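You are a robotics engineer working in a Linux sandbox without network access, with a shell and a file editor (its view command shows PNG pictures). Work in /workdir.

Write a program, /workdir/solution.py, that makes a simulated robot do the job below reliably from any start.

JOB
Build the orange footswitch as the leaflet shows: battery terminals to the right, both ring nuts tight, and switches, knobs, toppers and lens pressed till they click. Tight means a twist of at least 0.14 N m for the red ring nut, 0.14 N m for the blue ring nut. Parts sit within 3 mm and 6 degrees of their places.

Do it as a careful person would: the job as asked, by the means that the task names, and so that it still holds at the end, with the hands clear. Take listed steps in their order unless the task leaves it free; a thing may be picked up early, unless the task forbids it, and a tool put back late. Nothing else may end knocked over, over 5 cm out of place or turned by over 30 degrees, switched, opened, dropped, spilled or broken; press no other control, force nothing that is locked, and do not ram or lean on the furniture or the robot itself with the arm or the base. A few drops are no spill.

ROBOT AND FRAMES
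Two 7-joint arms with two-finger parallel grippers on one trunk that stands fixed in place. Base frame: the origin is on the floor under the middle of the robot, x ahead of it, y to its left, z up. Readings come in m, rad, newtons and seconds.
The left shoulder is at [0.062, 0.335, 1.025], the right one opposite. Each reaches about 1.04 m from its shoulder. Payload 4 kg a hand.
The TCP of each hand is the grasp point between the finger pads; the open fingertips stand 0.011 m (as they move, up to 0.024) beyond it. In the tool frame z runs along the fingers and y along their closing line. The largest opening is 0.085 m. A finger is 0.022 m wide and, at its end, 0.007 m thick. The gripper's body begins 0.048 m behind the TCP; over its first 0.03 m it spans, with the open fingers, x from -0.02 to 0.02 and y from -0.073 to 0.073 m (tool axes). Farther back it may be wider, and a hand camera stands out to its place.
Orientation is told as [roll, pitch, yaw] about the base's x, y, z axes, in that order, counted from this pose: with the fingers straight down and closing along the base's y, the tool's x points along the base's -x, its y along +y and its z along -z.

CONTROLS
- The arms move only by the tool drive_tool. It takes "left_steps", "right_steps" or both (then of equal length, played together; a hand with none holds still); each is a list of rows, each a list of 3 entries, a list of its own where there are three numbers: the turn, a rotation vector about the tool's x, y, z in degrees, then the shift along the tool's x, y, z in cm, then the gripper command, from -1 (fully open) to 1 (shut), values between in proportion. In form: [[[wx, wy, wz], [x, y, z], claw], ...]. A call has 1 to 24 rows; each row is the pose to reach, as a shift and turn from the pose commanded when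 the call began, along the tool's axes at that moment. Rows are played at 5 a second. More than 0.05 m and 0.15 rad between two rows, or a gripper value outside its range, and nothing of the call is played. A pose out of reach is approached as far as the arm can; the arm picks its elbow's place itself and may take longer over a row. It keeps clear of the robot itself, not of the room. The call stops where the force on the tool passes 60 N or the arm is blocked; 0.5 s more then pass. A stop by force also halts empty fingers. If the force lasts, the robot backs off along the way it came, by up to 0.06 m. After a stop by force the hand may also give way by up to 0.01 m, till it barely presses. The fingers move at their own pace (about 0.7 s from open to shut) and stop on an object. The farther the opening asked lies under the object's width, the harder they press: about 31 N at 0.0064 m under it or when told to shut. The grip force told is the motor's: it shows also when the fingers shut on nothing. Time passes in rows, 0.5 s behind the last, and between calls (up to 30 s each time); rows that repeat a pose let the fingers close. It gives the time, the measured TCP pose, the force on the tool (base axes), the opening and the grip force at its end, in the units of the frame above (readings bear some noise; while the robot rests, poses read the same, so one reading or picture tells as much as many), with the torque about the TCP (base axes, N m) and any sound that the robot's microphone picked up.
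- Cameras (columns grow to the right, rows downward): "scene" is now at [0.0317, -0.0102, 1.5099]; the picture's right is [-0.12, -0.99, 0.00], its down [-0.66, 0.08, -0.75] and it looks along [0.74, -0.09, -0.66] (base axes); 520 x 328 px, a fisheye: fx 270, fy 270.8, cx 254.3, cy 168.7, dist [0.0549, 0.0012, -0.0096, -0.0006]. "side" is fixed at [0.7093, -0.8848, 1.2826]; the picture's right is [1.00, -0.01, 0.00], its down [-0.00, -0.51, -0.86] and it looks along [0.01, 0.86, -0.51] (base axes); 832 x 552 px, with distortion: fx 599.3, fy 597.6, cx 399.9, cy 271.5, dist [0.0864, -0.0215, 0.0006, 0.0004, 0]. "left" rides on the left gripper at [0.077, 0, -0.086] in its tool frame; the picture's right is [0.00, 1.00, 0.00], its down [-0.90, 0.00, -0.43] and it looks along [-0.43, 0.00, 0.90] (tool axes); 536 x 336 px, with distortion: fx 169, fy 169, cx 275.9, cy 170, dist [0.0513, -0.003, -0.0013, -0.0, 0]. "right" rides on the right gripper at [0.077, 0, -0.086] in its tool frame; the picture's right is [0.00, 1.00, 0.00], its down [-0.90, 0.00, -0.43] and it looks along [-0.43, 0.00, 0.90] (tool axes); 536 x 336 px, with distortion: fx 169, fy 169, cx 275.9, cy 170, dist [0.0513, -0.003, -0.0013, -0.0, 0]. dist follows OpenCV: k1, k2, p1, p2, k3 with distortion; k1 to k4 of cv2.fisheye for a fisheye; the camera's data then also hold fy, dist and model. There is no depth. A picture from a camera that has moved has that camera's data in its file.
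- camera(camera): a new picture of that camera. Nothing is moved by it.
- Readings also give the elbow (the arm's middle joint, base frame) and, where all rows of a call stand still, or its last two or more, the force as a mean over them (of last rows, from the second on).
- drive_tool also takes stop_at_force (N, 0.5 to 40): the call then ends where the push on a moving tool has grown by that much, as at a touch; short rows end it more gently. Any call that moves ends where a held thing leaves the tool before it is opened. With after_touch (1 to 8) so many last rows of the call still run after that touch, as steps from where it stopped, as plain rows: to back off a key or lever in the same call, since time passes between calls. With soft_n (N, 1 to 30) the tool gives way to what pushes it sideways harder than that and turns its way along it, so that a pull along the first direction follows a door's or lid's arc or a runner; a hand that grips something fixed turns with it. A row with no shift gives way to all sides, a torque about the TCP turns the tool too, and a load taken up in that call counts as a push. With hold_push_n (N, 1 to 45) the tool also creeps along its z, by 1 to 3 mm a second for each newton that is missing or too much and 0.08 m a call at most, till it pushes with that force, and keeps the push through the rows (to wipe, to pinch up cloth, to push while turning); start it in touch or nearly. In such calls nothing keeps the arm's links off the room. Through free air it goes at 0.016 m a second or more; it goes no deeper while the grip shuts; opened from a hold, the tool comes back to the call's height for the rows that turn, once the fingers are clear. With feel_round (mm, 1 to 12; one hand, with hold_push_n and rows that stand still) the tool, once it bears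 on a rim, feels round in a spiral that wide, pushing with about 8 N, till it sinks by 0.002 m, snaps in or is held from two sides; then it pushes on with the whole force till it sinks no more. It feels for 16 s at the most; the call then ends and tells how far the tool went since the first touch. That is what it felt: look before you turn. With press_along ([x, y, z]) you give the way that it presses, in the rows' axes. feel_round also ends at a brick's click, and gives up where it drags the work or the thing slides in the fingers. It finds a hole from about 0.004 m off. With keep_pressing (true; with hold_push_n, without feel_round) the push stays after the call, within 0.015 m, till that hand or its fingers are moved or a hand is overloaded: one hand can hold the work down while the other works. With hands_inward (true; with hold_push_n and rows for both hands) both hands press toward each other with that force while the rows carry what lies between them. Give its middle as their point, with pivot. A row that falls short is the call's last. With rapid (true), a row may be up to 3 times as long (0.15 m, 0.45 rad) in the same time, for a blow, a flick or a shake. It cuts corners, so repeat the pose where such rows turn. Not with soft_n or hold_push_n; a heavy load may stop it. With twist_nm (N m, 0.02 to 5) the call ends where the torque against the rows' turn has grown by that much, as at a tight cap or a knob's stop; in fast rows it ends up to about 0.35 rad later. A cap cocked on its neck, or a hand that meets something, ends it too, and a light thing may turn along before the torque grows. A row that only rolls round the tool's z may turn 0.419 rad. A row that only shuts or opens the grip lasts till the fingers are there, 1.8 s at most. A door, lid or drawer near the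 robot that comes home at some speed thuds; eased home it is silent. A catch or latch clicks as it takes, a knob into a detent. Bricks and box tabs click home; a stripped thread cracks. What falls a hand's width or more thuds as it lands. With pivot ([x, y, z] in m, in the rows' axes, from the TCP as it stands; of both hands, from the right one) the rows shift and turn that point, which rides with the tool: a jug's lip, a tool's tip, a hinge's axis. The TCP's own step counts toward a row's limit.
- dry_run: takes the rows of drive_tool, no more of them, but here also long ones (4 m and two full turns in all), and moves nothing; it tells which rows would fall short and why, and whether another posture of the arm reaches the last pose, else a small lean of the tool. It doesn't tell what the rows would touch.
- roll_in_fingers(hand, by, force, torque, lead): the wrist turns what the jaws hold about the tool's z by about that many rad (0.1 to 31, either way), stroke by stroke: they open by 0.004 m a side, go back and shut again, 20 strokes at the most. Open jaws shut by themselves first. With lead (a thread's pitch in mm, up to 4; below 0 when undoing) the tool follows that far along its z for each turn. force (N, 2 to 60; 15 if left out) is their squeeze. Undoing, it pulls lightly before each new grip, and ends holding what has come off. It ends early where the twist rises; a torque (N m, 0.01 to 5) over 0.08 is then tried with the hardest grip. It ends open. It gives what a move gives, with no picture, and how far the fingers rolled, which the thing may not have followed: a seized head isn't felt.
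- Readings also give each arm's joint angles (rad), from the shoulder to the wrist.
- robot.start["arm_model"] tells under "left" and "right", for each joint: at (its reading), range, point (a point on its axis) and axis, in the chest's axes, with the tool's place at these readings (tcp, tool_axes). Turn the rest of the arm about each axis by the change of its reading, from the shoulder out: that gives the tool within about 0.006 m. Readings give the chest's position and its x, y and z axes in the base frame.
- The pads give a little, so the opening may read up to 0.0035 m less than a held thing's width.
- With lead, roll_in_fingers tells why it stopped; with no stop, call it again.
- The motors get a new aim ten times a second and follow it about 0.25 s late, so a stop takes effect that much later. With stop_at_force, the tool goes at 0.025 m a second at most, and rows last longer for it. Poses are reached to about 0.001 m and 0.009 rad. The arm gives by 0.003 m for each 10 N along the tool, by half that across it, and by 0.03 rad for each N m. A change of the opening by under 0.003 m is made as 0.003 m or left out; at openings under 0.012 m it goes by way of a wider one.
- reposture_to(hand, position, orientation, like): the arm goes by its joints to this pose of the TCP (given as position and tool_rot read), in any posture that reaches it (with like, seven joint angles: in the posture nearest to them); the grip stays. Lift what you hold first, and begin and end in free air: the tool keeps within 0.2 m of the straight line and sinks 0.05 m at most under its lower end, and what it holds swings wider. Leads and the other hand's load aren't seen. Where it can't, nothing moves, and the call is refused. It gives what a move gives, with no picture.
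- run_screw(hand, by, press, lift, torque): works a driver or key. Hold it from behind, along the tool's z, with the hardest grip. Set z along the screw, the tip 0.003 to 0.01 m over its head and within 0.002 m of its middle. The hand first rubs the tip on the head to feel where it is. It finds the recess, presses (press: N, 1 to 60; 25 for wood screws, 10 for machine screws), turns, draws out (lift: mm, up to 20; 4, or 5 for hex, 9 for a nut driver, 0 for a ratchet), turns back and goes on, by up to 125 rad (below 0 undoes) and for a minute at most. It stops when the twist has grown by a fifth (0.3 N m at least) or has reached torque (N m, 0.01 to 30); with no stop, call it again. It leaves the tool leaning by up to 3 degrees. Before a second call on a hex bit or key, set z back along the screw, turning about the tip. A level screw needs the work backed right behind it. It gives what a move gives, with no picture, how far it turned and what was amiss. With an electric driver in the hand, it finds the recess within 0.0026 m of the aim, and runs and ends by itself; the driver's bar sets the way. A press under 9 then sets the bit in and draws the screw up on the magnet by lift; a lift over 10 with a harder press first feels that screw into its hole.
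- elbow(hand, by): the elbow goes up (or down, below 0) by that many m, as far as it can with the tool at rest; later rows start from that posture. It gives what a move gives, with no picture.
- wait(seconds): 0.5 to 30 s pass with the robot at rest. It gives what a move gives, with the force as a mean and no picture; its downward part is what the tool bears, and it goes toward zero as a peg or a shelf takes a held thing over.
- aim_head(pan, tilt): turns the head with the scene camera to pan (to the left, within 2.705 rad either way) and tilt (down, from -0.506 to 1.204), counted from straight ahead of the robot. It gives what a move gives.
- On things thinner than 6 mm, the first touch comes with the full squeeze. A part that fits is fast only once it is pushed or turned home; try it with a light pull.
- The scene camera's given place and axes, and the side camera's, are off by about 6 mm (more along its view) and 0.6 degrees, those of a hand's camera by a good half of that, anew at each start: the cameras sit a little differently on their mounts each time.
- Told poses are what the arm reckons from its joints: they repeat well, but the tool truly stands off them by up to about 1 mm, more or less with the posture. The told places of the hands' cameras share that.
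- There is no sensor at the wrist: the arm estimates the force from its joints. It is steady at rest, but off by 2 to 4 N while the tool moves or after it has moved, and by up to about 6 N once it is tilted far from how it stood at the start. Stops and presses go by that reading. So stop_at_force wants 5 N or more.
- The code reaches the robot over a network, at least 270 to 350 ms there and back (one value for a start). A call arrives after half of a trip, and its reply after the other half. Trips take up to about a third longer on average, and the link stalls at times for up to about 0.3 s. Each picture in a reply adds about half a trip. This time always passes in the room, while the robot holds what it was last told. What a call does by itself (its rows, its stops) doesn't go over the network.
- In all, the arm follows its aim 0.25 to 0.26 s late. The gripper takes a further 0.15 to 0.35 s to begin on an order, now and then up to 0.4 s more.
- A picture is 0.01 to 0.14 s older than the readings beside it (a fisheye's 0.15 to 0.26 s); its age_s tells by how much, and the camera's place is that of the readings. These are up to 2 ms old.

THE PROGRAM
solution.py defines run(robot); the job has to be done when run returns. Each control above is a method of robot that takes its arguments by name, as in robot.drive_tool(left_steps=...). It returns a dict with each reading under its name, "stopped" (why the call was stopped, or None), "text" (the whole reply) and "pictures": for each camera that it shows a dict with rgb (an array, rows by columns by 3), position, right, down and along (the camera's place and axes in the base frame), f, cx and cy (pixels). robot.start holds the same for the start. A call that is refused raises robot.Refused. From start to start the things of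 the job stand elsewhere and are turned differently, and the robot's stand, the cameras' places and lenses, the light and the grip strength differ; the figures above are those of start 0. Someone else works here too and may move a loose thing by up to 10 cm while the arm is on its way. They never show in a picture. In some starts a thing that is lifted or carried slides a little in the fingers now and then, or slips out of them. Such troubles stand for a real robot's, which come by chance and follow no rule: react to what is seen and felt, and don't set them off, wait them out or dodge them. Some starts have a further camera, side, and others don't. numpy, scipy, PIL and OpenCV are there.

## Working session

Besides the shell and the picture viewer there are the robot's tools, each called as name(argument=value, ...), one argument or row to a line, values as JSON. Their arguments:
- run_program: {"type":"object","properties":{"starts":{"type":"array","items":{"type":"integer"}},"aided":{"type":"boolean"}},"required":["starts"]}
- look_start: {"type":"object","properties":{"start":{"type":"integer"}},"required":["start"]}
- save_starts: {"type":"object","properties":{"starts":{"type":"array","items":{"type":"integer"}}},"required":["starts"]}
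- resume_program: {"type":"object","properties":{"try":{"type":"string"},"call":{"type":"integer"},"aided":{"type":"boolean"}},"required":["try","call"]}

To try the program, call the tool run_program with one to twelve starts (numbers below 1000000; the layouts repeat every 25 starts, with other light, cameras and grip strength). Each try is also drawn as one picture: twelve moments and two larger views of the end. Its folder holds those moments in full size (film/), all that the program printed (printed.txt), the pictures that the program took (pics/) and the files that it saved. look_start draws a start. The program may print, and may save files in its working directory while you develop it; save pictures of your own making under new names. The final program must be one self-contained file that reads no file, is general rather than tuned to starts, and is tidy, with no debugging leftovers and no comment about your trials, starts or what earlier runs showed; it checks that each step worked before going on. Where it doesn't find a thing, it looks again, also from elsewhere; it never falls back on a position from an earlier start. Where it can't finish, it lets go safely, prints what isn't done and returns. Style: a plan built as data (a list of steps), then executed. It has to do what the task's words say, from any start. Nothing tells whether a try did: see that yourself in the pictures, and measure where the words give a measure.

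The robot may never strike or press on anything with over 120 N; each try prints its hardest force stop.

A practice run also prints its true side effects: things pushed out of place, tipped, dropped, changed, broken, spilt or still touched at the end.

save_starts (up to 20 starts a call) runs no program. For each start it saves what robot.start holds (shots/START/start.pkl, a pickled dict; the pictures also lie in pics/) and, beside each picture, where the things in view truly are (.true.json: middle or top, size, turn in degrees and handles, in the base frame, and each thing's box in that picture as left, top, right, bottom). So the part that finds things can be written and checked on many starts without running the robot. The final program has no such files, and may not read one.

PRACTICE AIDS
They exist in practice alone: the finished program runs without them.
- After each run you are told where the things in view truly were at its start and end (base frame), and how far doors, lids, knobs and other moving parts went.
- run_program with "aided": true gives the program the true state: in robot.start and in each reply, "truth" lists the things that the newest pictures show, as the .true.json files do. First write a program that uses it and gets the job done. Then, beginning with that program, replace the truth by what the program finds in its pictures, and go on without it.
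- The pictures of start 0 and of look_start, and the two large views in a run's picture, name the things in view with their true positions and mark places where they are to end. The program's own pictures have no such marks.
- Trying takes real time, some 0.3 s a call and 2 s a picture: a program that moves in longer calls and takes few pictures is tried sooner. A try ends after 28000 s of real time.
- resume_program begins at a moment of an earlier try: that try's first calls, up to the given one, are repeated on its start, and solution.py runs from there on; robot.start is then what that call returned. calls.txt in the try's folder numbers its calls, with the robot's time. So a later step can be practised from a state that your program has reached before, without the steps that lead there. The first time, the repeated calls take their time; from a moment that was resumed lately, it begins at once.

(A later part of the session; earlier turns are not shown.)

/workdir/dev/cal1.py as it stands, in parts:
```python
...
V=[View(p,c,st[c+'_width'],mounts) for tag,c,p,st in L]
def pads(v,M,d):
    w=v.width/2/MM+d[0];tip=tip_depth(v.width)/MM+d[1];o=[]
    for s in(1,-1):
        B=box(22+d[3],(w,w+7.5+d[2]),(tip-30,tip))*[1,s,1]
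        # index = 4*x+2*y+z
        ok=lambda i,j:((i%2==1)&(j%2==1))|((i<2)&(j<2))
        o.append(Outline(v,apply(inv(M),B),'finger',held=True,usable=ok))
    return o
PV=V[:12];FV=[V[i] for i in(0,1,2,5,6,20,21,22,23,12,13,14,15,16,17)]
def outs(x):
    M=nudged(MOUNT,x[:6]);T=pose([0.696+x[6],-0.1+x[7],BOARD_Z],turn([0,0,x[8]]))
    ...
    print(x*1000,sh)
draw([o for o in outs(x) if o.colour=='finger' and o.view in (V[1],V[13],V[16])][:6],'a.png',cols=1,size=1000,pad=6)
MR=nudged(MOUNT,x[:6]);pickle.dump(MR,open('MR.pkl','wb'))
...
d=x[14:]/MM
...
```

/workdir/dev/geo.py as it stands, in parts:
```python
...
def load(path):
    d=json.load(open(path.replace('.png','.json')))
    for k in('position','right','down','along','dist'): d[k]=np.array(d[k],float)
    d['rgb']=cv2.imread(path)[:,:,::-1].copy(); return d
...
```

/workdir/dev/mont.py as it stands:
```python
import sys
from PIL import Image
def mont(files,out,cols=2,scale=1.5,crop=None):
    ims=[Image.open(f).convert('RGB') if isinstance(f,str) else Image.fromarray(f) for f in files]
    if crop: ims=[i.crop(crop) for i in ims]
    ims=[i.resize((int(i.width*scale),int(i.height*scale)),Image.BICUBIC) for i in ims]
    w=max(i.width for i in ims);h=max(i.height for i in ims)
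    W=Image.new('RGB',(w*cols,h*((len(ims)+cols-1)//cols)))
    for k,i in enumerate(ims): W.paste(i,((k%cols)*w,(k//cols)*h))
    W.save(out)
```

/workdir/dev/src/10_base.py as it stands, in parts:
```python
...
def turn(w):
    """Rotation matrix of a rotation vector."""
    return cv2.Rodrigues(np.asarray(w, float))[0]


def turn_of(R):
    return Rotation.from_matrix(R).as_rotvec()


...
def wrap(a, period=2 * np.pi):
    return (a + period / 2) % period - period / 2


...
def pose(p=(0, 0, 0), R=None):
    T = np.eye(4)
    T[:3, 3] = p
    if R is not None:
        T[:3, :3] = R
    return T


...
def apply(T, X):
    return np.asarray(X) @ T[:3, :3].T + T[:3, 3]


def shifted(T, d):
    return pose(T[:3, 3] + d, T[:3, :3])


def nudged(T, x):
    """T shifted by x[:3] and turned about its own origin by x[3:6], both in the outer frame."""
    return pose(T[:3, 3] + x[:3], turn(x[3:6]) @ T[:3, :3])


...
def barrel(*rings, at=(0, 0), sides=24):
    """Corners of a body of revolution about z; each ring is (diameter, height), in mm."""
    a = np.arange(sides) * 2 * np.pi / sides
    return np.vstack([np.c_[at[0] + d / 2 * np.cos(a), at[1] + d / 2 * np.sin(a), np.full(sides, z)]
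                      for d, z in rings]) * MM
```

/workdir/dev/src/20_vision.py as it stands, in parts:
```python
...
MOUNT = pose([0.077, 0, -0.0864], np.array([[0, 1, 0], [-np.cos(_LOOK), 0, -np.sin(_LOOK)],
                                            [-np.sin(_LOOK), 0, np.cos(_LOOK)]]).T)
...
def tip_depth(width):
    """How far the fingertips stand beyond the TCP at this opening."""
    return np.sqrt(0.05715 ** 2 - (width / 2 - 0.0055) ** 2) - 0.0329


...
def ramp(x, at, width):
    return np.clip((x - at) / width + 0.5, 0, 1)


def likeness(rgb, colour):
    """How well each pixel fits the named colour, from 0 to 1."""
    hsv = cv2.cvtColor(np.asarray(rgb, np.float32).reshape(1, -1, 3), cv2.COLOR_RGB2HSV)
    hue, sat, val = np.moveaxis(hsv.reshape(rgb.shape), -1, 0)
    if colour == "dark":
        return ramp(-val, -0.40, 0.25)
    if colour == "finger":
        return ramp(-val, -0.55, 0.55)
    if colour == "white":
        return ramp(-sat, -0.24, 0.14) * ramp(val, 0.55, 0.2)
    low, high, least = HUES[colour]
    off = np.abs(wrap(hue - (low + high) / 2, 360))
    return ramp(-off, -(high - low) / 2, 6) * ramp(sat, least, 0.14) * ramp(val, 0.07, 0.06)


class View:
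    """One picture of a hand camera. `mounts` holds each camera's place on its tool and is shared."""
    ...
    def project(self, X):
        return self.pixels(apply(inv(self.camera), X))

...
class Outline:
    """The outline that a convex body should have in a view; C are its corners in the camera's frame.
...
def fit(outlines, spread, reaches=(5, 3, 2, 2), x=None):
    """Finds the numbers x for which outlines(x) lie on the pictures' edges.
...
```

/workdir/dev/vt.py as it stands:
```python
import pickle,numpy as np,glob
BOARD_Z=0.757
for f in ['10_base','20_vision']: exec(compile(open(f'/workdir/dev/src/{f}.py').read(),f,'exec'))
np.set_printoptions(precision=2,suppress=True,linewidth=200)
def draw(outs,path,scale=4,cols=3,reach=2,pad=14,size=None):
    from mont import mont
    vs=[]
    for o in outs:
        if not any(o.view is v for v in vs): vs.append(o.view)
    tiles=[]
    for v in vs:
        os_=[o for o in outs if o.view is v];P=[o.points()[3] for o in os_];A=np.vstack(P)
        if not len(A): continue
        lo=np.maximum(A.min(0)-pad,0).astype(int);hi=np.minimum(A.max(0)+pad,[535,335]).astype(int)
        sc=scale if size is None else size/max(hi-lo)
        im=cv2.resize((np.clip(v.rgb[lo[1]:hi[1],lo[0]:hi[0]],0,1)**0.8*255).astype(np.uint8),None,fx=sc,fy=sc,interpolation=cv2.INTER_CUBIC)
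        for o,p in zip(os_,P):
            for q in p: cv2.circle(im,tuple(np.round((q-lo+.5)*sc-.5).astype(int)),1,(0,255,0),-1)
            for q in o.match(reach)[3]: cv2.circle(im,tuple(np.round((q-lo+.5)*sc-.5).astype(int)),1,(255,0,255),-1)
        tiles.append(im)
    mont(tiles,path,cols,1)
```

View /workdir/dev/a.png

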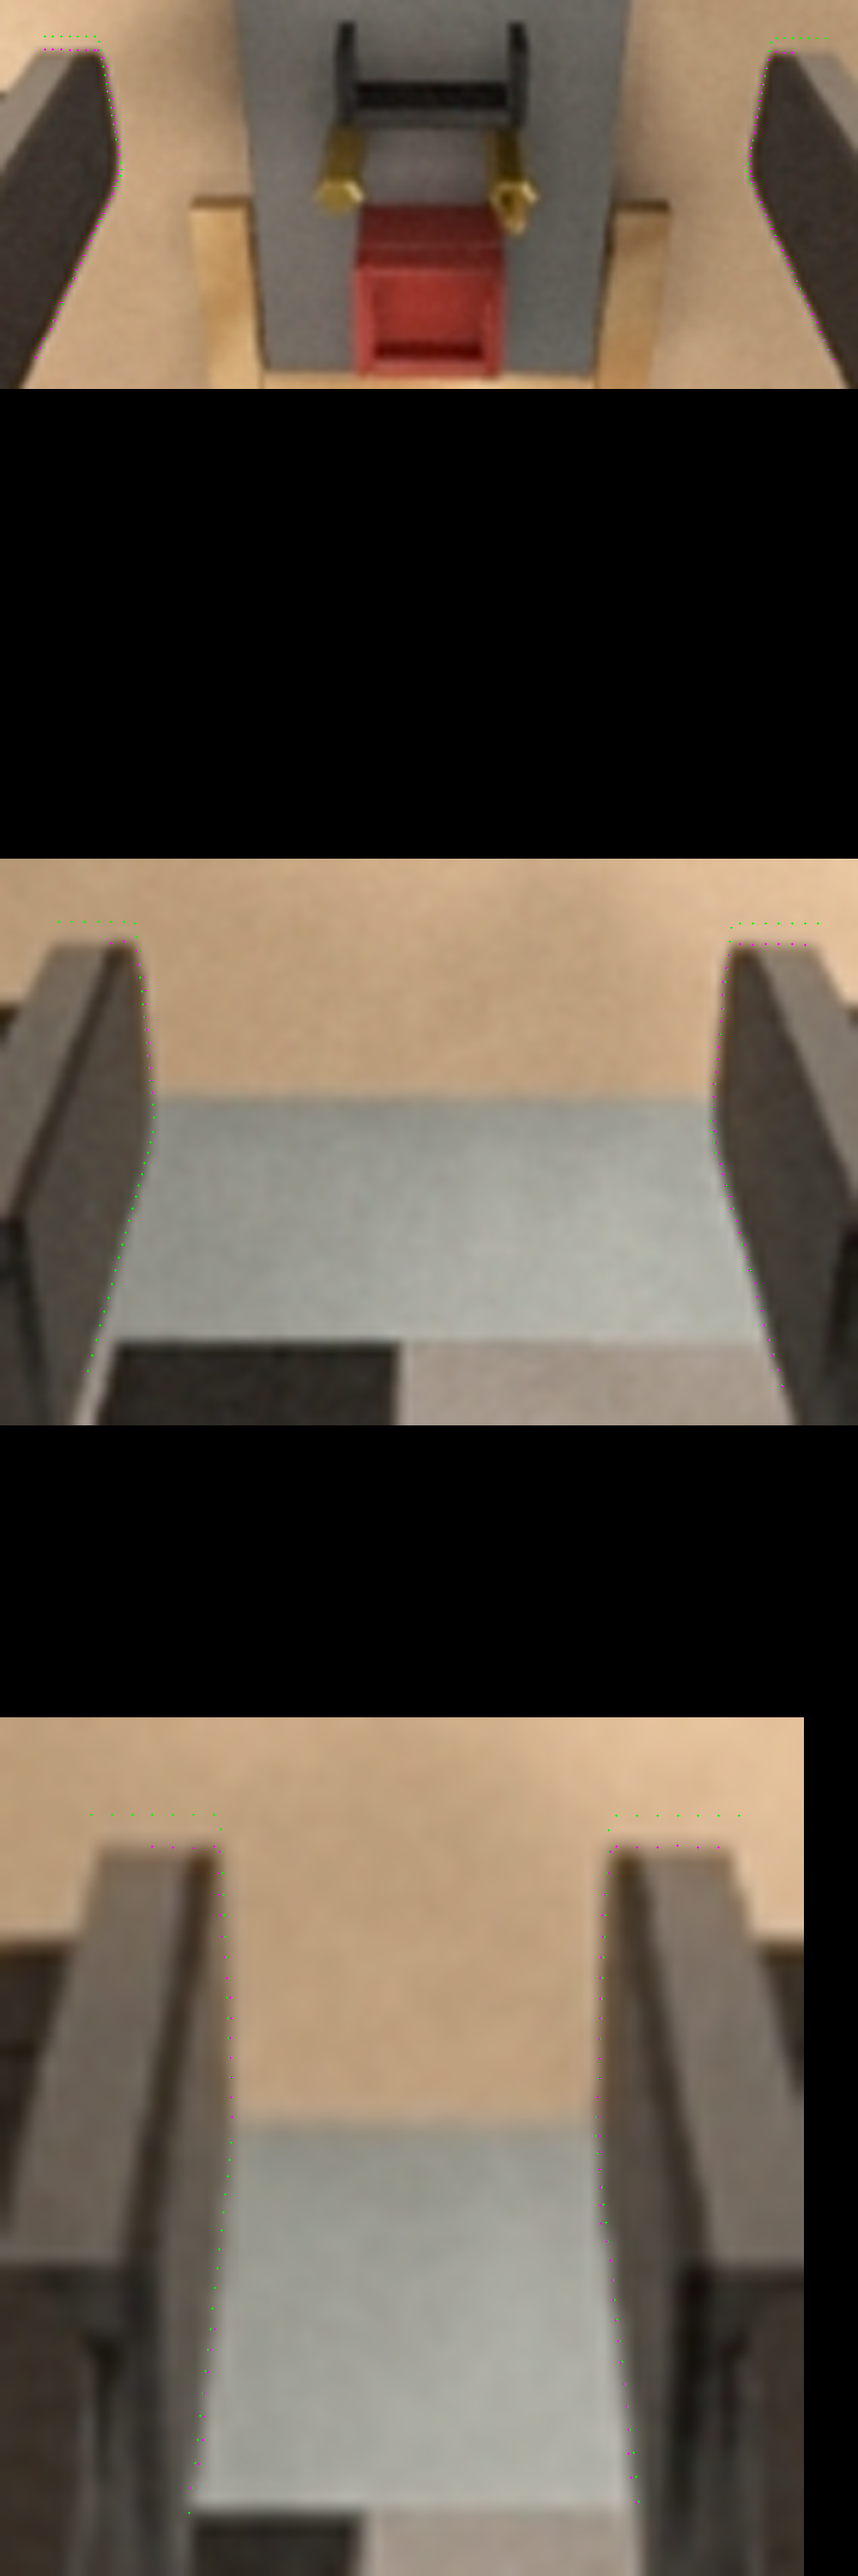

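```bash
cd /workdir/dev; python3 - <<'E'
s=open('cal1.py').read()
a=s.index('def pads');b=s.index('PV=V')
s=s[:a]+'''def pads(v,M,d):
    w=v.width/2/MM+d[0];tip=tip_depth(v.width)/MM+d[1];o=[];r=3+d[2];hw=11+d[3]
    a=np.radians([0,30,60,90]);arc=np.c_[hw-r+r*np.cos(a),tip-r+r*np.sin(a)]
    prof=np.vstack([[[hw,tip-25]],arc,arc[::-1]*[-1,1],[[-hw,tip-25]]])
    for s in(1,-1):
        B=np.vstack([np.c_[prof[:,0],np.full(10,s*y),prof[:,1]] for y in(w,w+6)])*MM
        ok=lambda i,j:((i<10)&(j<10)&(i>0)&(j>0))|((np.abs(i-j)==10)&(i%10>0)&(i%10<5))
        o.append(Outline(v,apply(inv(M),B),'finger',held=True,usable=ok))
    return o
'''+s[b:]
s=s.replace("draw([o for","#draw([o for")
open('cal1.py','w').write(s)
s=open('src/20_vision.py').read()
s=s.replace("ramp(-val, -0.55, 0.55)","ramp(-val, -0.55, 0.45)")
open('src/20_vision.py','w').write(s)
E
time python3 cal1.py
```

```text
[-2.61 -0.4  -2.73  3.98  1.59 -0.38 -0.77  0.97 -2.13 -0.18 -0.25  3.06  1.15  0.04  0.21 -0.09  2.29 -0.  ] 0.8761427307578885
[-2.58 -0.4  -2.68  3.98  1.41 -0.39 -0.77  0.97 -2.14 -0.18 -0.26  3.02  1.11  0.04  0.22 -0.    2.32 -0.  ] 0.8765505020673361
fingers only [-3.05 -0.49 -3.01  3.87  6.18 -1.09] 0.8486159169550173
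fingers only [-2.77 -0.62 -2.68  3.44  2.49 -1.83] 0.8699186991869918
fingers only [-2.33 -0.66 -2.53  2.22 -2.04 -1.11] 0.5802469135802469
fingers only [-1.86 -0.57 -2.8   2.49 -2.52 -0.71] 0.8085106382978723
left [ -0.79   0.82  -0.48   0.62  -7.5   15.24  -1.21  -0.29 -13.66  -0.03   0.71  -2.63] 0.6533996683250415
left [-2.85 -0.41 -2.69 -1.48  4.71  3.18 -1.27 -0.33 -2.3  -0.26  0.48 -1.07] 0.6706396503774334
real	0m3.106s
user	0m4.006s
sys	0m0.113s
```

```bash
cd /workdir/dev; cat >> src/20_vision.py <<'E'

def pad_outlines(view, mount):
    """The inner edges and tips of the two finger pads, which stand at known places in the tool frame."""
    w, tip = view.width / 2 / MM + 0.2, tip_depth(view.width) / MM
    a = np.radians([0, 30, 60, 90])
    corner = np.c_[5.7 + 5.3 * np.cos(a), tip - 5.3 + 5.3 * np.sin(a)]
    x, z = np.vstack([[[11, tip - 25]], corner, corner[::-1] * [-1, 1], [[-11, tip - 25]]]).T

    def usable(i, j):
        return ((i > 0) & (j > 0) & (i < 10) & (j < 10)) | ((abs(i - j) == 10) & (i % 10 > 0) & (i % 10 < 5))

    pads = [np.vstack([np.c_[x, np.full(10, side * y), z] for y in (w, w + 6)]) * MM for side in (1, -1)]
    return [Outline(view, apply(inv(mount), pad), "finger", held=True, usable=usable) for pad in pads]

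E
cat > cal2.py <<'E'
from vt import *
for s in range(0,25,2):
    d=pickle.load(open(f'/workdir/shots/{s}/start.pkl','rb'));o=[]
    for h in HANDS:
        v=View(d['pictures'][h],h,d[h+'_width'],{h:MOUNT})
        y,sh=fit(lambda y:pad_outlines(v,nudged(MOUNT,y)),[.004]*3+[.006]*3,(10,8,5,3,2,2));o+=[y*1000,round(sh,2)]
    print(s,*o)
L=pickle.load(open('/workdir/runs/005_start0/log.pkl','rb'))
mounts={'left':pickle.load(open('ML.pkl','rb')),'right':pickle.load(open('MR.pkl','rb'))}
V=[View(p,c,st[c+'_width'],mounts) for tag,c,p,st in L]
def part(name,views,c,yaw,shape,d0,colour,z=BOARD_Z,tilt=None,**kw):
    def outs(x):
        T=pose([c[0]+x[0],c[1]+x[1],z],turn([0,0,yaw*DEG+x[2]]))
        if tilt is not None: T=T@tilt
        return [Outline(v,apply(inv(v.camera)@T,shape(np.array(d0)+x[3:]/MM)),colour,**kw) for v in views]
    x,sh=fit(outs,[.003,.003,.05]+[.003]*len(d0),(5,5,3,2,2));print(name,x[:3]*1000,np.array(d0)+x[3:]/MM,round(sh,2));return outs(x)
O=[]
O+=part('red nut',V[20:24],(.74,-.34),0,lambda d:barrel((d[0],0),(d[0],d[1])),[24,8],'red')
O+=part('blue nut',V[20:24],(.72,-.392),0,lambda d:barrel((d[0],0),(d[0],d[1])),[24,8],'blue')
O+=part('nut hole',V[20:21],(.72,-.392),0,lambda d:barrel((d[0],7.9),(d[0],8)),[12],'blue',hole=True)
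O+=part('topper',V[22:26],(.622,-.379),0,lambda d:barrel((d[0],0),(d[1],d[2])),[22,22,12],'blue')
O+=part('knob',V[22:26],(.67,-.444),0,lambda d:barrel((d[0],0),(d[1],d[2])),[19,19,18],'dark')
O+=part('knob cap',V[21:26],(.67,-.444),0,lambda d:barrel((d[0],d[1]-.1),(d[0],d[1])),[14,18],'white')
O+=part('washer',V[20:23],(.786,-.37),0,lambda d:barrel((d[0],d[1]-2),(d[0],d[1])),[27,10],'white')
O+=part('washer hole',V[20:21],(.786,-.37),0,lambda d:barrel((d[0],9.9),(d[0],10)),[13],'white',hole=True)
O+=part('lens',V[23:26],(.533,-.423),0,lambda d:barrel((d[0],0),(d[0],d[1]),(d[2],13)),[13,10,9],'yellow',z=.745)
O+=part('switch',V[33:38],(.721,.26),0,lambda d:box(d[0],d[1],(0,d[2])),[21,21,20],'red',usable=lambda i,j:(i%2==0)|(j%2==0))
O+=part('cover',[V[i] for i in(26,28,29,30,39,40,41,3,4)],(.816,.084),179,lambda d:np.vstack([box(d[0],d[1],(0,1)),box(d[2],d[3],(d[4]-1,d[4]))]),[186,56,186,56,39],'orange')
for n,(hx,hy,dd) in dict(a=(68,0,13),b=(-68,0,13),p0=(0,8,8),p1=(27,8,8),p2=(-27,8,8),led=(0,-14,7)).items():
    O+=part('hole '+n,V[39:42],(.816,.084),179,lambda d:barrel((d[0],38.9),(d[0],39),at=(hx,hy)),[dd],'orange',hole=True)
draw([o for o in O if o.view in (V[22],V[39],V[34],V[21])],'a.png',cols=2,size=600)
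E
time python3 cal2.py
```

```text
0 [-2.38 -0.49 -2.27 -0.28 -0.94  1.25] 0.84 [-2.45 -0.72 -2.59  1.57 -0.81 -0.89] 0.86
2 [ 3.26 -1.7  -6.49 -2.49 -0.36  3.05] 0.88 [-0.12 -1.03 -1.45 -0.66 -0.34  1.9 ] 0.69
4 [ 1.85 -0.12 -3.68  0.93 -0.3  -1.52] 0.83 [ 0.54 -3.12 -2.23  0.44 -0.24  0.04] 0.77
6 [ 4.72 -0.79 -2.09 -2.57  0.42  3.98] 0.84 [ 1.68 -1.48 -0.82  3.24  0.06 -1.87] 0.7
8 [ 0.48 -2.34 -0.45  2.12  0.12 -0.24] 0.7 [ 0.55 -0.16  0.84 -0.34  0.11 -0.77] 0.71
10 [ 0.91  0.51  0.56  1.69  0.21 -1.8 ] 0.89 [ 2.49 -3.79 -7.7   0.24 -0.91  2.03] 0.57
12 [ 0.92 -3.08  0.92 -0.82  0.44  2.75] 0.87 [-0.38  1.25  2.13 -3.65  0.45  0.78] 0.91
14 [-0.47  0.78 -2.91  2.67 -0.58 -3.24] 0.69 [ 3.42 -2.2  -2.5  -0.13  0.31  0.97] 0.78
16 [ 1.69  1.39 -0.49  2.72  0.22 -4.38] 0.74 [-4.62  0.95  0.5  -1.48 -0.57 -0.47] 0.73
18 [ 3.61  2.16 -1.12 -1.41  0.43 -0.84] 0.6 [-1.27 -2.88 -6.88  1.   -1.39 -0.09] 0.72
20 [-0.72 -0.23 -3.2   0.26 -0.66 -0.14] 0.96 [ 2.03 -0.52  5.35 -2.31  1.06  2.06] 0.75
22 [ 3.08  1.37  1.14  2.39  0.76 -3.37] 0.79 [0. 0. 0. 0. 0. 0.] 0.0
24 [ 4.65  2.22 -6.97 -4.2  -0.5   4.  ] 0.95 [ 2.47  1.74 -2.4  -2.16  0.09  1.68] 0.84
red nut [-0.08  1.17 16.82] [23.09  9.14] 0.9
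blue nut [ -0.19   0.95 -23.4 ] [23.19  9.21] 0.83
nut hole [-0.46  0.79  0.52] [12.1] 1.0
topper [-0.19  0.83  2.54] [19.15 22.   12.06] 0.89
knob [-0.2   0.46  4.4 ] [18.22 19.9  16.82] 0.6
knob cap [-0.46  0.43  3.1 ] [13.35 19.64] 0.98
washer [-0.83  0.27  2.18] [26.56 13.02] 0.91
washer hole [ 0.25  1.13 -0.04] [12.9] 1.0
lens [0.06 1.6  5.68] [11.77 11.18  8.86] 0.82
switch [-0.74 -1.14  5.97] [20.85 20.08 20.  ] 0.54
cover [-0.24 -0.71 -3.09] [187.2   55.82 186.65  58.43  36.36] 0.72
hole a [-0.6   0.01  0.24] [12.1] 0.84
hole b [-0.92 -0.2  -4.29] [11.34] 0.67
hole p0 [-0.68 -0.55 -2.79] [7.07] 0.71
hole p1 [-1.72 -0.06 -2.85] [7.15] 0.69
hole p2 [ 0.28 -0.65 -3.25] [7.11] 0.66
hole led [-0.62  0.57  2.29] [6.27] 0.51
real	0m2.398s
user	0m2.411s
sys	0m0.184s
```

View /workdir/dev/a.png

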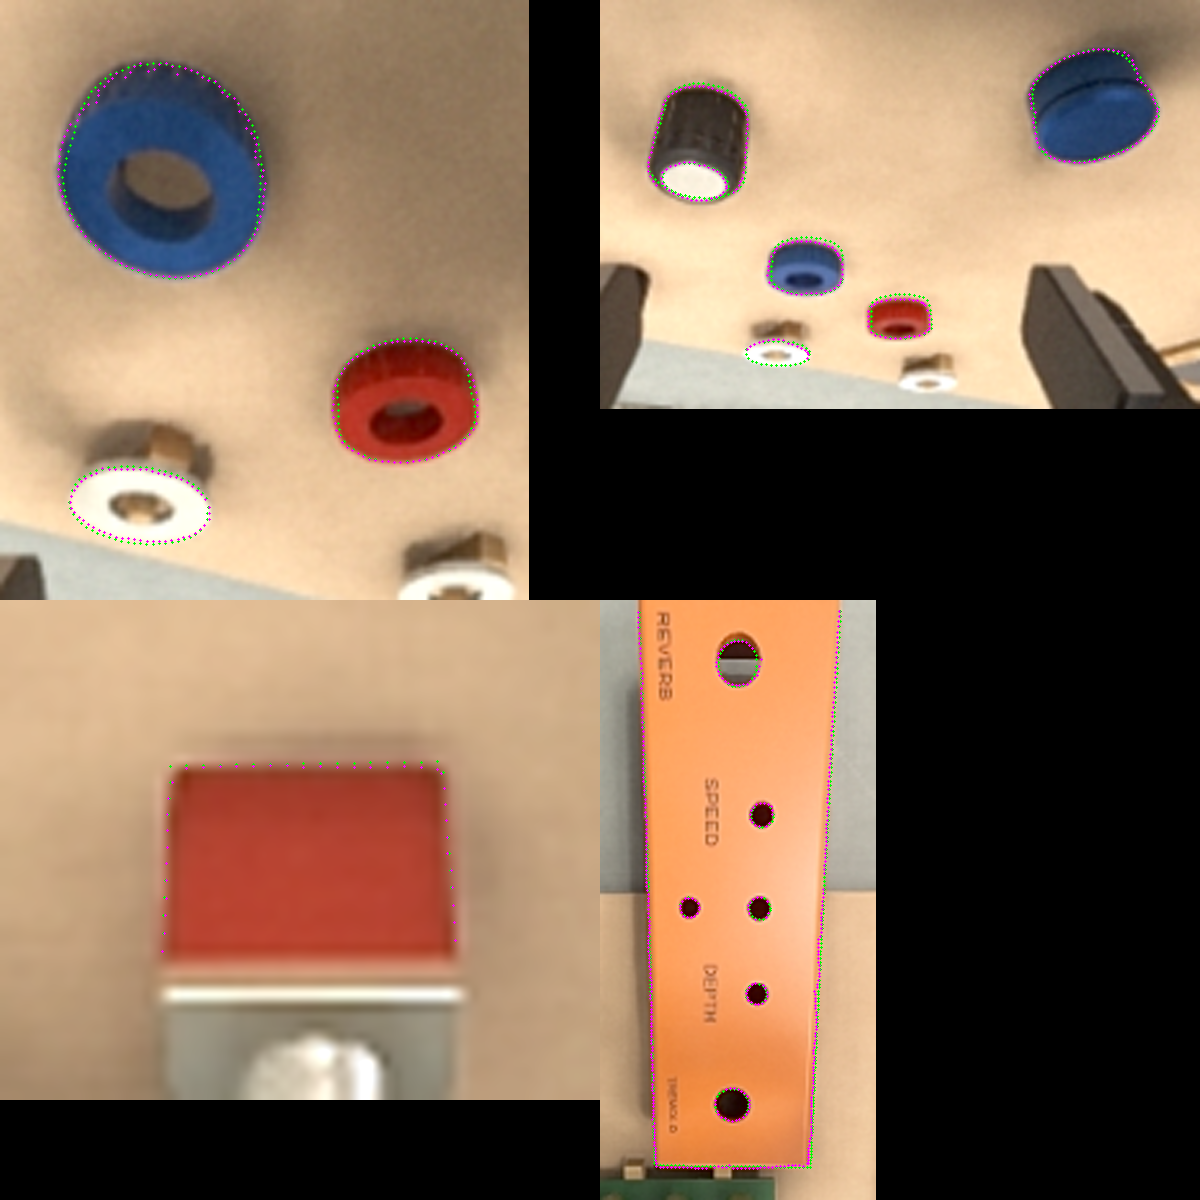

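```bash
cd /workdir/dev; cat >> vt.py <<'E'
def rect(v,o,a,b,ra,rb,sc=6,grid=10,gam=0.75):
    """picture on the plane o + a*s + b*t (mm ranges), b upward"""
    s=np.arange(ra[0],ra[1],1/sc);t=np.arange(rb[1],rb[0],-1/sc);S,T=np.meshgrid(s,t)
    uv=v.project(np.array(o)+(S[...,None]*np.array(a)+T[...,None]*np.array(b))*MM).astype(np.float32)
    im=(np.clip(cv2.remap(v.rgb,uv[...,0],uv[...,1],cv2.INTER_CUBIC),0,1)**gam*255).astype(np.uint8);g=im.copy()
    for k in range(int(np.ceil(ra[0]/grid))*grid,int(ra[1]),grid):
        x=int((k-ra[0])*sc);cv2.line(g,(x,0),(x,len(t)),(0,255,255),1);cv2.putText(im,str(k),(x+1,10),0,.35,(0,0,0),1);cv2.putText(g,str(k),(x+1,10),0,.35,(0,0,0),1)
    for k in range(int(np.ceil(rb[0]/grid))*grid,int(rb[1]),grid):
        y=int((rb[1]-k)*sc);cv2.line(g,(0,y),(len(s),y),(0,255,255),1);cv2.putText(im,str(k),(1,y-1),0,.35,(0,0,0),1);cv2.putText(g,str(k),(1,y-1),0,.35,(0,0,0),1)
    return cv2.addWeighted(im,.6,g,.4,0)
E
cat > cal3.py <<'E'
from vt import *
from mont import mont
mounts={'left':pickle.load(open('ML.pkl','rb')),'right':pickle.load(open('MR.pkl','rb'))}
V=[View(p,c,st[c+'_width'],mounts) for tag,c,p,st in pickle.load(open('/workdir/runs/005_start0/log.pkl','rb'))]
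U=[View(p,c,st[c+'_width'],mounts) for tag,c,p,st in pickle.load(open('/workdir/runs/003_start0/log.pkl','rb')) if c in HANDS]
P=np.array([.6952,-.099,.7578]);C=np.array([.6798,.1097,.757])
mont([rect(V[11],P+[0,0,.012],-EY,EX,(-50,50),(-30,30)),
rect(U[8],P+[-.015,0,0],-EY,EZ,(-50,50),(-15,45)),
rect(V[26],C+[0,0,.0096],-EY,EX,(-50,50),(-30,30)),
rect(V[32],C+[.008,0,0],-EY,EZ,(-50,50),(-5,55)),
rect(V[34],[.7203,.2595,.757],EX,EZ,(-50,50),(-5,55)),
rect(V[32],C+[-.014,0,0],-EY,EZ,(-50,50),(-5,55))],'a.png',2,1)
E
python3 cal3.py
```

```text
(no output)
```

View /workdir/dev/a.png

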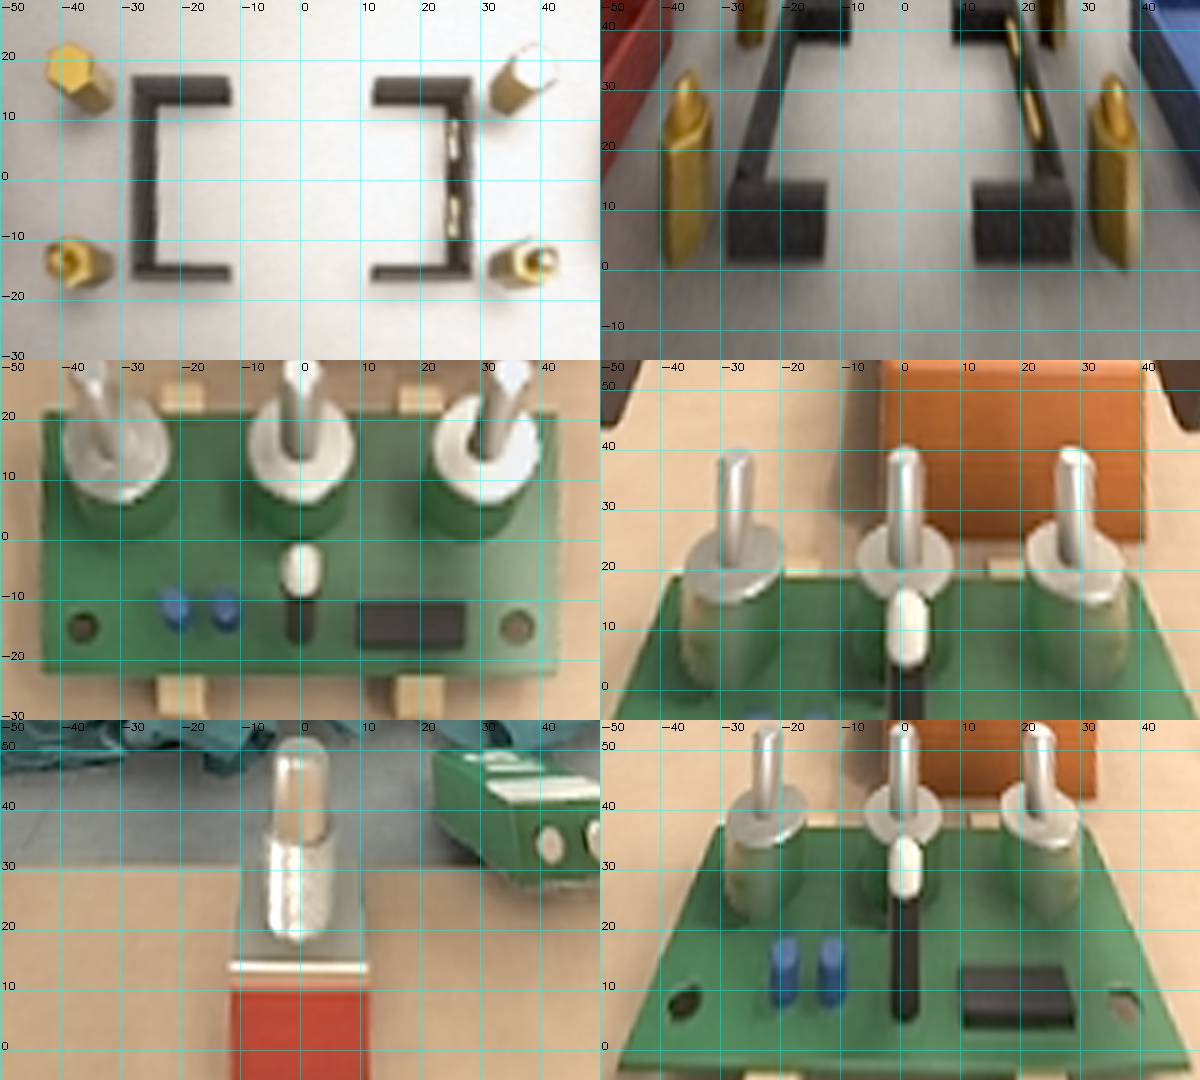

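```bash
cd /workdir/dev; cat > src/30_arm.py <<'E'

# ------------------------------------------------------------------ the arms

FINGERS_DOWN = np.diag([-1.0, 1.0, -1.0])
UPPER_ARM, FOREARM, WRIST_TO_TCP = 0.4208, 0.3144, 0.3095
WORK_REACH, TRAVEL_REACH = 0.728, 0.733


def tool_axes(yaw, tilt=0.0, skew=0.0):
    """Axes of a tool tilted about its closing line; the camera rises with the tilt."""
    return turn(yaw * EZ) @ turn(tilt * EY) @ turn(skew * EX) @ FINGERS_DOWN


def tool_angles(R):
    return Rotation.from_matrix(R @ FINGERS_DOWN).as_euler("ZYX")


class Stopped(Exception):
    """A move through free air met something."""


class Arm:
    """One arm. Its poses are those that its camera's data imply, which the readings miss by `bias`."""

    def __init__(self, robot, readings, hand, mounts):
        self.robot, self.readings, self.hand, self.mounts = robot, readings, hand, mounts
        self.side = 1 if hand == "left" else -1
        self.shoulder = np.array(readings["chest position"]) + [0.060, 0.330 * self.side, 0]
        self.bias = np.zeros(3)
        self.aim = self.tool
        self.opening = self.width
        self.sound = ""

    def read(self, name):
        return self.readings[f"{self.hand}_{name}"]

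    @property
    def tool(self):
        R = Rotation.from_euler("xyz", self.read("tool_rot")).as_matrix() @ FINGERS_DOWN
        return pose(self.read("position") + self.bias, R)

    @property
    def width(self):
        return float(self.read("width"))

    @property
    def roll(self):
        """The last joint's angle, growing with the tool's yaw."""
        return -self.side * self.read("joint angles")[6]

    def posture(self, T):
        """For tool poses T and a raised elbow: the wrist's distance, its bend, its roll, and the elbow."""
        x, y, z = T[..., :3, 0], T[..., :3, 1], T[..., :3, 2]
        span = T[..., :3, 3] - WRIST_TO_TCP * z - self.shoulder
        far = np.linalg.norm(span, axis=-1, keepdims=True)
        out = span / far
        up = EZ - out * out[..., 2:]
        up /= np.linalg.norm(up, axis=-1, keepdims=True)
        cos = np.clip((UPPER_ARM ** 2 + far ** 2 - FOREARM ** 2) / (2 * UPPER_ARM * far), -1, 1)
        elbow = UPPER_ARM * (cos * out + np.sqrt(1 - cos ** 2) * up)
        forearm = (span - elbow) / np.linalg.norm(span - elbow, axis=-1, keepdims=True)
        bend = np.arccos(np.clip((forearm * z).sum(-1), -1, 1))
        roll = np.arctan2((forearm * y).sum(-1), (forearm * x).sum(-1))
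        return far[..., 0], bend, roll, elbow + self.shoulder

    def reaches(self, T, reach=WORK_REACH):
        """Whether the arm can work at these poses, with the left elbow clear of the wall shelf."""
        far, bend, roll, elbow = self.posture(T)
        by_shelf = (elbow[..., 0] < 0.34) & (elbow[..., 1] > 0.29) & (elbow[..., 2] > 1.27)
        return (far < reach) & (far > 0.42) & (bend > 0.45) & (bend < 1.9) & (abs(roll) < 2.65) & ~by_shelf

    def within_reach(self, T, reach=TRAVEL_REACH):
        """T, drawn toward the shoulder as far as needed."""
        span = T[:3, 3] - WRIST_TO_TCP * T[:3, 2] - self.shoulder
        level = np.hypot(*span[:2])
        excess = level - np.sqrt(max(reach ** 2 - span[2] ** 2, 0.04))
        return shifted(T, -max(excess, 0) / level * span * [1, 1, 0])

    def between(self, start, goal, step=0.045):
        """Poses from start to goal, turning the way round that the last joint allows."""
        a, b = tool_angles(start[:3, :3]), tool_angles(goal[:3, :3])
        change = wrap(b - a)
        options = []
        for extra in (0, -2 * np.pi, 2 * np.pi):
            total = change + [extra, 0, 0]
            count = int(np.ceil(max(np.linalg.norm(goal[:3, 3] - start[:3, 3]) / step,
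                                    (np.hypot(*total[:2]) + abs(total[2])) / 0.14, 1)))
            path = [pose(start[:3, 3] + f * (goal[:3, 3] - start[:3, 3]), tool_axes(*(a + f * total)))
                    for f in np.arange(count + 1) / count]
            roll = np.unwrap(self.posture(np.array(path))[2])
            roll += 2 * np.pi * np.round((self.roll - roll[0]) / (2 * np.pi))
            options.append((abs(roll[-1]), path[1:]))
            if abs(roll[-1]) < 3.0:
                break
        return min(options, key=lambda option: option[0])[1]

    def call(self, control, **arguments):
        reply = getattr(self.robot, control)(**arguments)
        self.readings.update(reply)
        self.sound += " ".join(line for line in reply["text"].splitlines() if "click" in line)
        return reply

    def play(self, path, opening=None, **options):
        """Plays the poses as rows. Returns why the arm stopped early, or None."""
        if opening is not None:
            self.opening = opening
        claw = float(np.clip(1 - 2 * self.opening / 0.0853, -1, 1))
        for first in range(0, len(path), 22):
            rows, back = [], inv(self.aim)
            for T in path[first:first + 22]:
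                step = back @ T
                rows.append([(turn_of(step[:3, :3]) / DEG).tolist(), (100 * step[:3, 3]).tolist(), claw])
            reply = self.call("drive_tool", **{f"{self.hand}_steps": rows}, **options)
            if reply["stopped"]:
                self.aim = self.tool
                return reply["stopped"]
            self.aim = T
        return None

    def move(self, path, opening=None, settle=0):
        """Moves through free air, and learns from where the tool ends how it follows its aim."""
        before, path = self.aim, [self.within_reach(T) for T in path]
        stopped = self.play(path + [path[-1]] * settle, opening)
        if stopped:
            raise Stopped(stopped)
        miss = np.r_[self.tool[:3, 3] - self.aim[:3, 3], turn_of(self.tool[:3, :3] @ self.aim[:3, :3].T)]
        turned = np.linalg.norm(turn_of(before[:3, :3] @ self.aim[:3, :3].T)) > 2 * DEG
        trust = [0.4 if np.linalg.norm(miss[:3]) < 1.5 * MM else 0.9] * 3
        trust += [0.9 if np.linalg.norm(miss[3:]) > 0.014 else 0.3 * turned] * 3
        self.aim = nudged(self.aim, miss * trust)

    def go(self, goal, opening=None, settle=0, step=0.045):
        self.move(self.between(self.aim, goal, step), opening, settle)

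    def grip(self, opening):
        self.play([self.aim], opening)
        return self.width

    def raise_elbow(self):
        """Brings the elbow back up where it has wandered sideways."""
        if np.linalg.norm(self.posture(self.tool)[3] - self.read("elbow")) > 0.05:
            goal = self.aim
            self.call("elbow", hand=self.hand, by=0.2)
            self.aim = self.tool
            self.go(goal)

    def look(self):
        view = View(self.robot.camera(camera=self.hand)["pictures"][self.hand], self.hand, self.width, self.mounts)
        miss = view.tool[:3, 3] - self.tool[:3, 3]
        self.bias = self.bias + 0.7 * miss
        self.aim = shifted(self.aim, 0.7 * miss)
        return view

    def camera_over(self, point, yaw, height, tilt=0.0):
        """The tool pose that has the camera this high over the point."""
        R = tool_axes(yaw, tilt)
        return self.within_reach(pose(point + height * EZ - R @ MOUNT[:3, 3], R), WORK_REACH)

E
cat > build.py <<'E'
import sys,glob
files=sorted(glob.glob('/workdir/dev/src/*.py'))
upto=sys.argv[1] if len(sys.argv)>1 else '99'
s=''.join(open(f).read() for f in files if f.split('/')[-1][:2]<=upto)
for e in sys.argv[2:]: s+='\n'+open(e).read()
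open('/workdir/solution.py','w').write(s)
E
cat > t_survey.py <<'E'
import pickle,time
BOARD_Z=0.757
def run(robot):
    rd=dict(robot.start);mounts={h:MOUNT.copy() for h in HANDS};log=[]
    cam=robot.camera
    class P:
        def __getattr__(s,n): return getattr(robot,n)
        def camera(s,camera):
            r=cam(camera=camera);log.append((tag[0],camera,r['pictures'][camera],{k:v for k,v in rd.items() if k not in('pictures','text','arm_model','truth')}));return r
    tag=['']
    A={h:Arm(P(),rd,h,mounts) for h in HANDS}
    T={t['name']:t for t in robot.start['truth']}
    py=T['circuit card']['centre'][1]-0.21 if 'circuit card' in T else T['footswitch plate']['centre'][1]
    for h,a in A.items():
        a.go(pose([0.64,a.tool[1,3].clip(-.35,.15),0.95],a.aim[:3,:3]))
    for h,a in A.items():
        a.go(pose([0.66,a.side*0.25,0.91],tool_axes(np.pi)));e=list(a.read('elbow'));a.raise_elbow()
        print(h,e,a.read('elbow'),round(a.roll,2),np.round(a.posture(a.tool)[2],2),end='; ')
    for h in('right','left'):
        a=A[h];yaw=np.pi-a.side*np.pi/2
        tag[0]='survey'
        for x,d in [(.64,.39),(.76,.30),(.62,.21),(.76,.12),(.66,.02)]:
            a.go(a.camera_over(np.array([x,py+a.side*d,BOARD_Z]),yaw,0.205),settle=1);a.look()
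        tag[0]='plate'
        a.go(a.camera_over(np.array([.696,py+a.side*.03,BOARD_Z]),yaw,0.175),0.05,settle=2);a.look()
        a.go(a.camera_over(np.array([.72,py,BOARD_Z]),np.pi,0.175),0.025,settle=2);a.look()
        a.go(a.camera_over(np.array([.696,py+a.side*.05,BOARD_Z]),2*np.pi-yaw,0.175),0.085,settle=2);a.look()
        if h=='right' and py<-.09: P().camera('side')
        a.go(pose([0.68,py+a.side*.38,0.89],tool_axes(np.pi)))
        print(np.round(a.read('elbow'),2),np.round(a.bias*1000,1),end='; ')
    print(rd['clock'])
    pickle.dump(log,open('log.pkl','wb'))
E
python3 build.py 30 t_survey.py
```

```text
(no output)
```

run_program(
  starts=[0],
  aided=true,
)

```text
start 0: the program ran to its end; ended at 75 s after 43 calls; force stops 0; side effects: none; picture: runs/007_start0/film.png
truly, at the start (base frame, m): green battery middle [0.775, 0.311, 0.762], turned -77.0 degrees; nylon washer middle [0.786, -0.29, 0.766], turned -90.0 degrees; nylon washer middle [0.786, -0.37, 0.766], turned -90.0 degrees; circuit card middle [0.681, 0.11, 0.781], turned -90.0 degrees; orange cover middle [0.816, 0.084, 0.776], turned 179.0 degrees; red stomp switch middle [0.721, 0.26, 0.782], turned -90.0 degrees; red ring nut middle [0.74, -0.34, 0.761], turned 27.0 degrees; red switch topper middle [0.668, -0.235, 0.763], turned -77.0 degrees; blue stomp switch middle [0.611, 0.27, 0.767], turned -58.0 degrees; blue ring nut middle [0.72, -0.392, 0.761], turned -74.0 degrees; blue switch topper middle [0.622, -0.379, 0.763], turned 60.0 degrees; fluted knob middle [0.796, -0.46, 0.766], turned -90.0 degrees; fluted knob middle [0.763, -0.441, 0.766], turned -170.0 degrees; fluted knob middle [0.67, -0.444, 0.766], turned 32.0 degrees; yellow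 lens middle [0.533, -0.423, 0.751], turned 23.0 degrees; footswitch plate middle [0.696, -0.1, 0.772], turned -90.0 degrees
truly, at the end (base frame, m): green battery middle [0.775, 0.311, 0.762], turned -77.0 degrees; nylon washer middle [0.786, -0.29, 0.766], turned -90.0 degrees; nylon washer middle [0.786, -0.37, 0.766], turned -90.0 degrees; circuit card middle [0.681, 0.11, 0.781], turned -90.0 degrees; orange cover middle [0.816, 0.084, 0.776], turned 179.0 degrees; red stomp switch middle [0.721, 0.26, 0.782], turned -90.0 degrees; red ring nut middle [0.74, -0.34, 0.761], turned 27.0 degrees; red switch topper middle [0.668, -0.235, 0.763], turned -77.0 degrees; blue stomp switch middle [0.611, 0.27, 0.767], turned -58.0 degrees; blue ring nut middle [0.72, -0.392, 0.761], turned -74.0 degrees; blue switch topper middle [0.622, -0.379, 0.763], turned 60.0 degrees; fluted knob middle [0.796, -0.46, 0.766], turned -90.0 degrees; fluted knob middle [0.763, -0.441, 0.766], turned -170.0 degrees; fluted knob middle [0.67, -0.444, 0.766], turned 32.0 degrees; yellow lens middle [0.533, -0.423, 0.751], turned 23.0 degrees; teal t-shirt middle [0.684, 0.441, 0.789], its own corners (two of the hem, then the upper outer ends) [[0.692, 0.348, 0.748], [0.665, 0.452, 0.747], [0.813, 0.361, 0.757], [0.624, 0.372, 0.746]], the middle of its top edge [0.716, 0.552, 0.75], 12% lying open
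left [0.359, 0.244, 1.3081] [0.359, 0.244, 1.3081] -0.04 0.13; right [0.3729, -0.3449, 1.3061] [0.368, -0.3242, 1.311] -0.23 -0.13; [ 0.38 -0.44  1.28] [-0.6  0.1  0.6]; [0.38 0.31 1.3 ] [-0.  -0.5 -0.2]; 74.5
```

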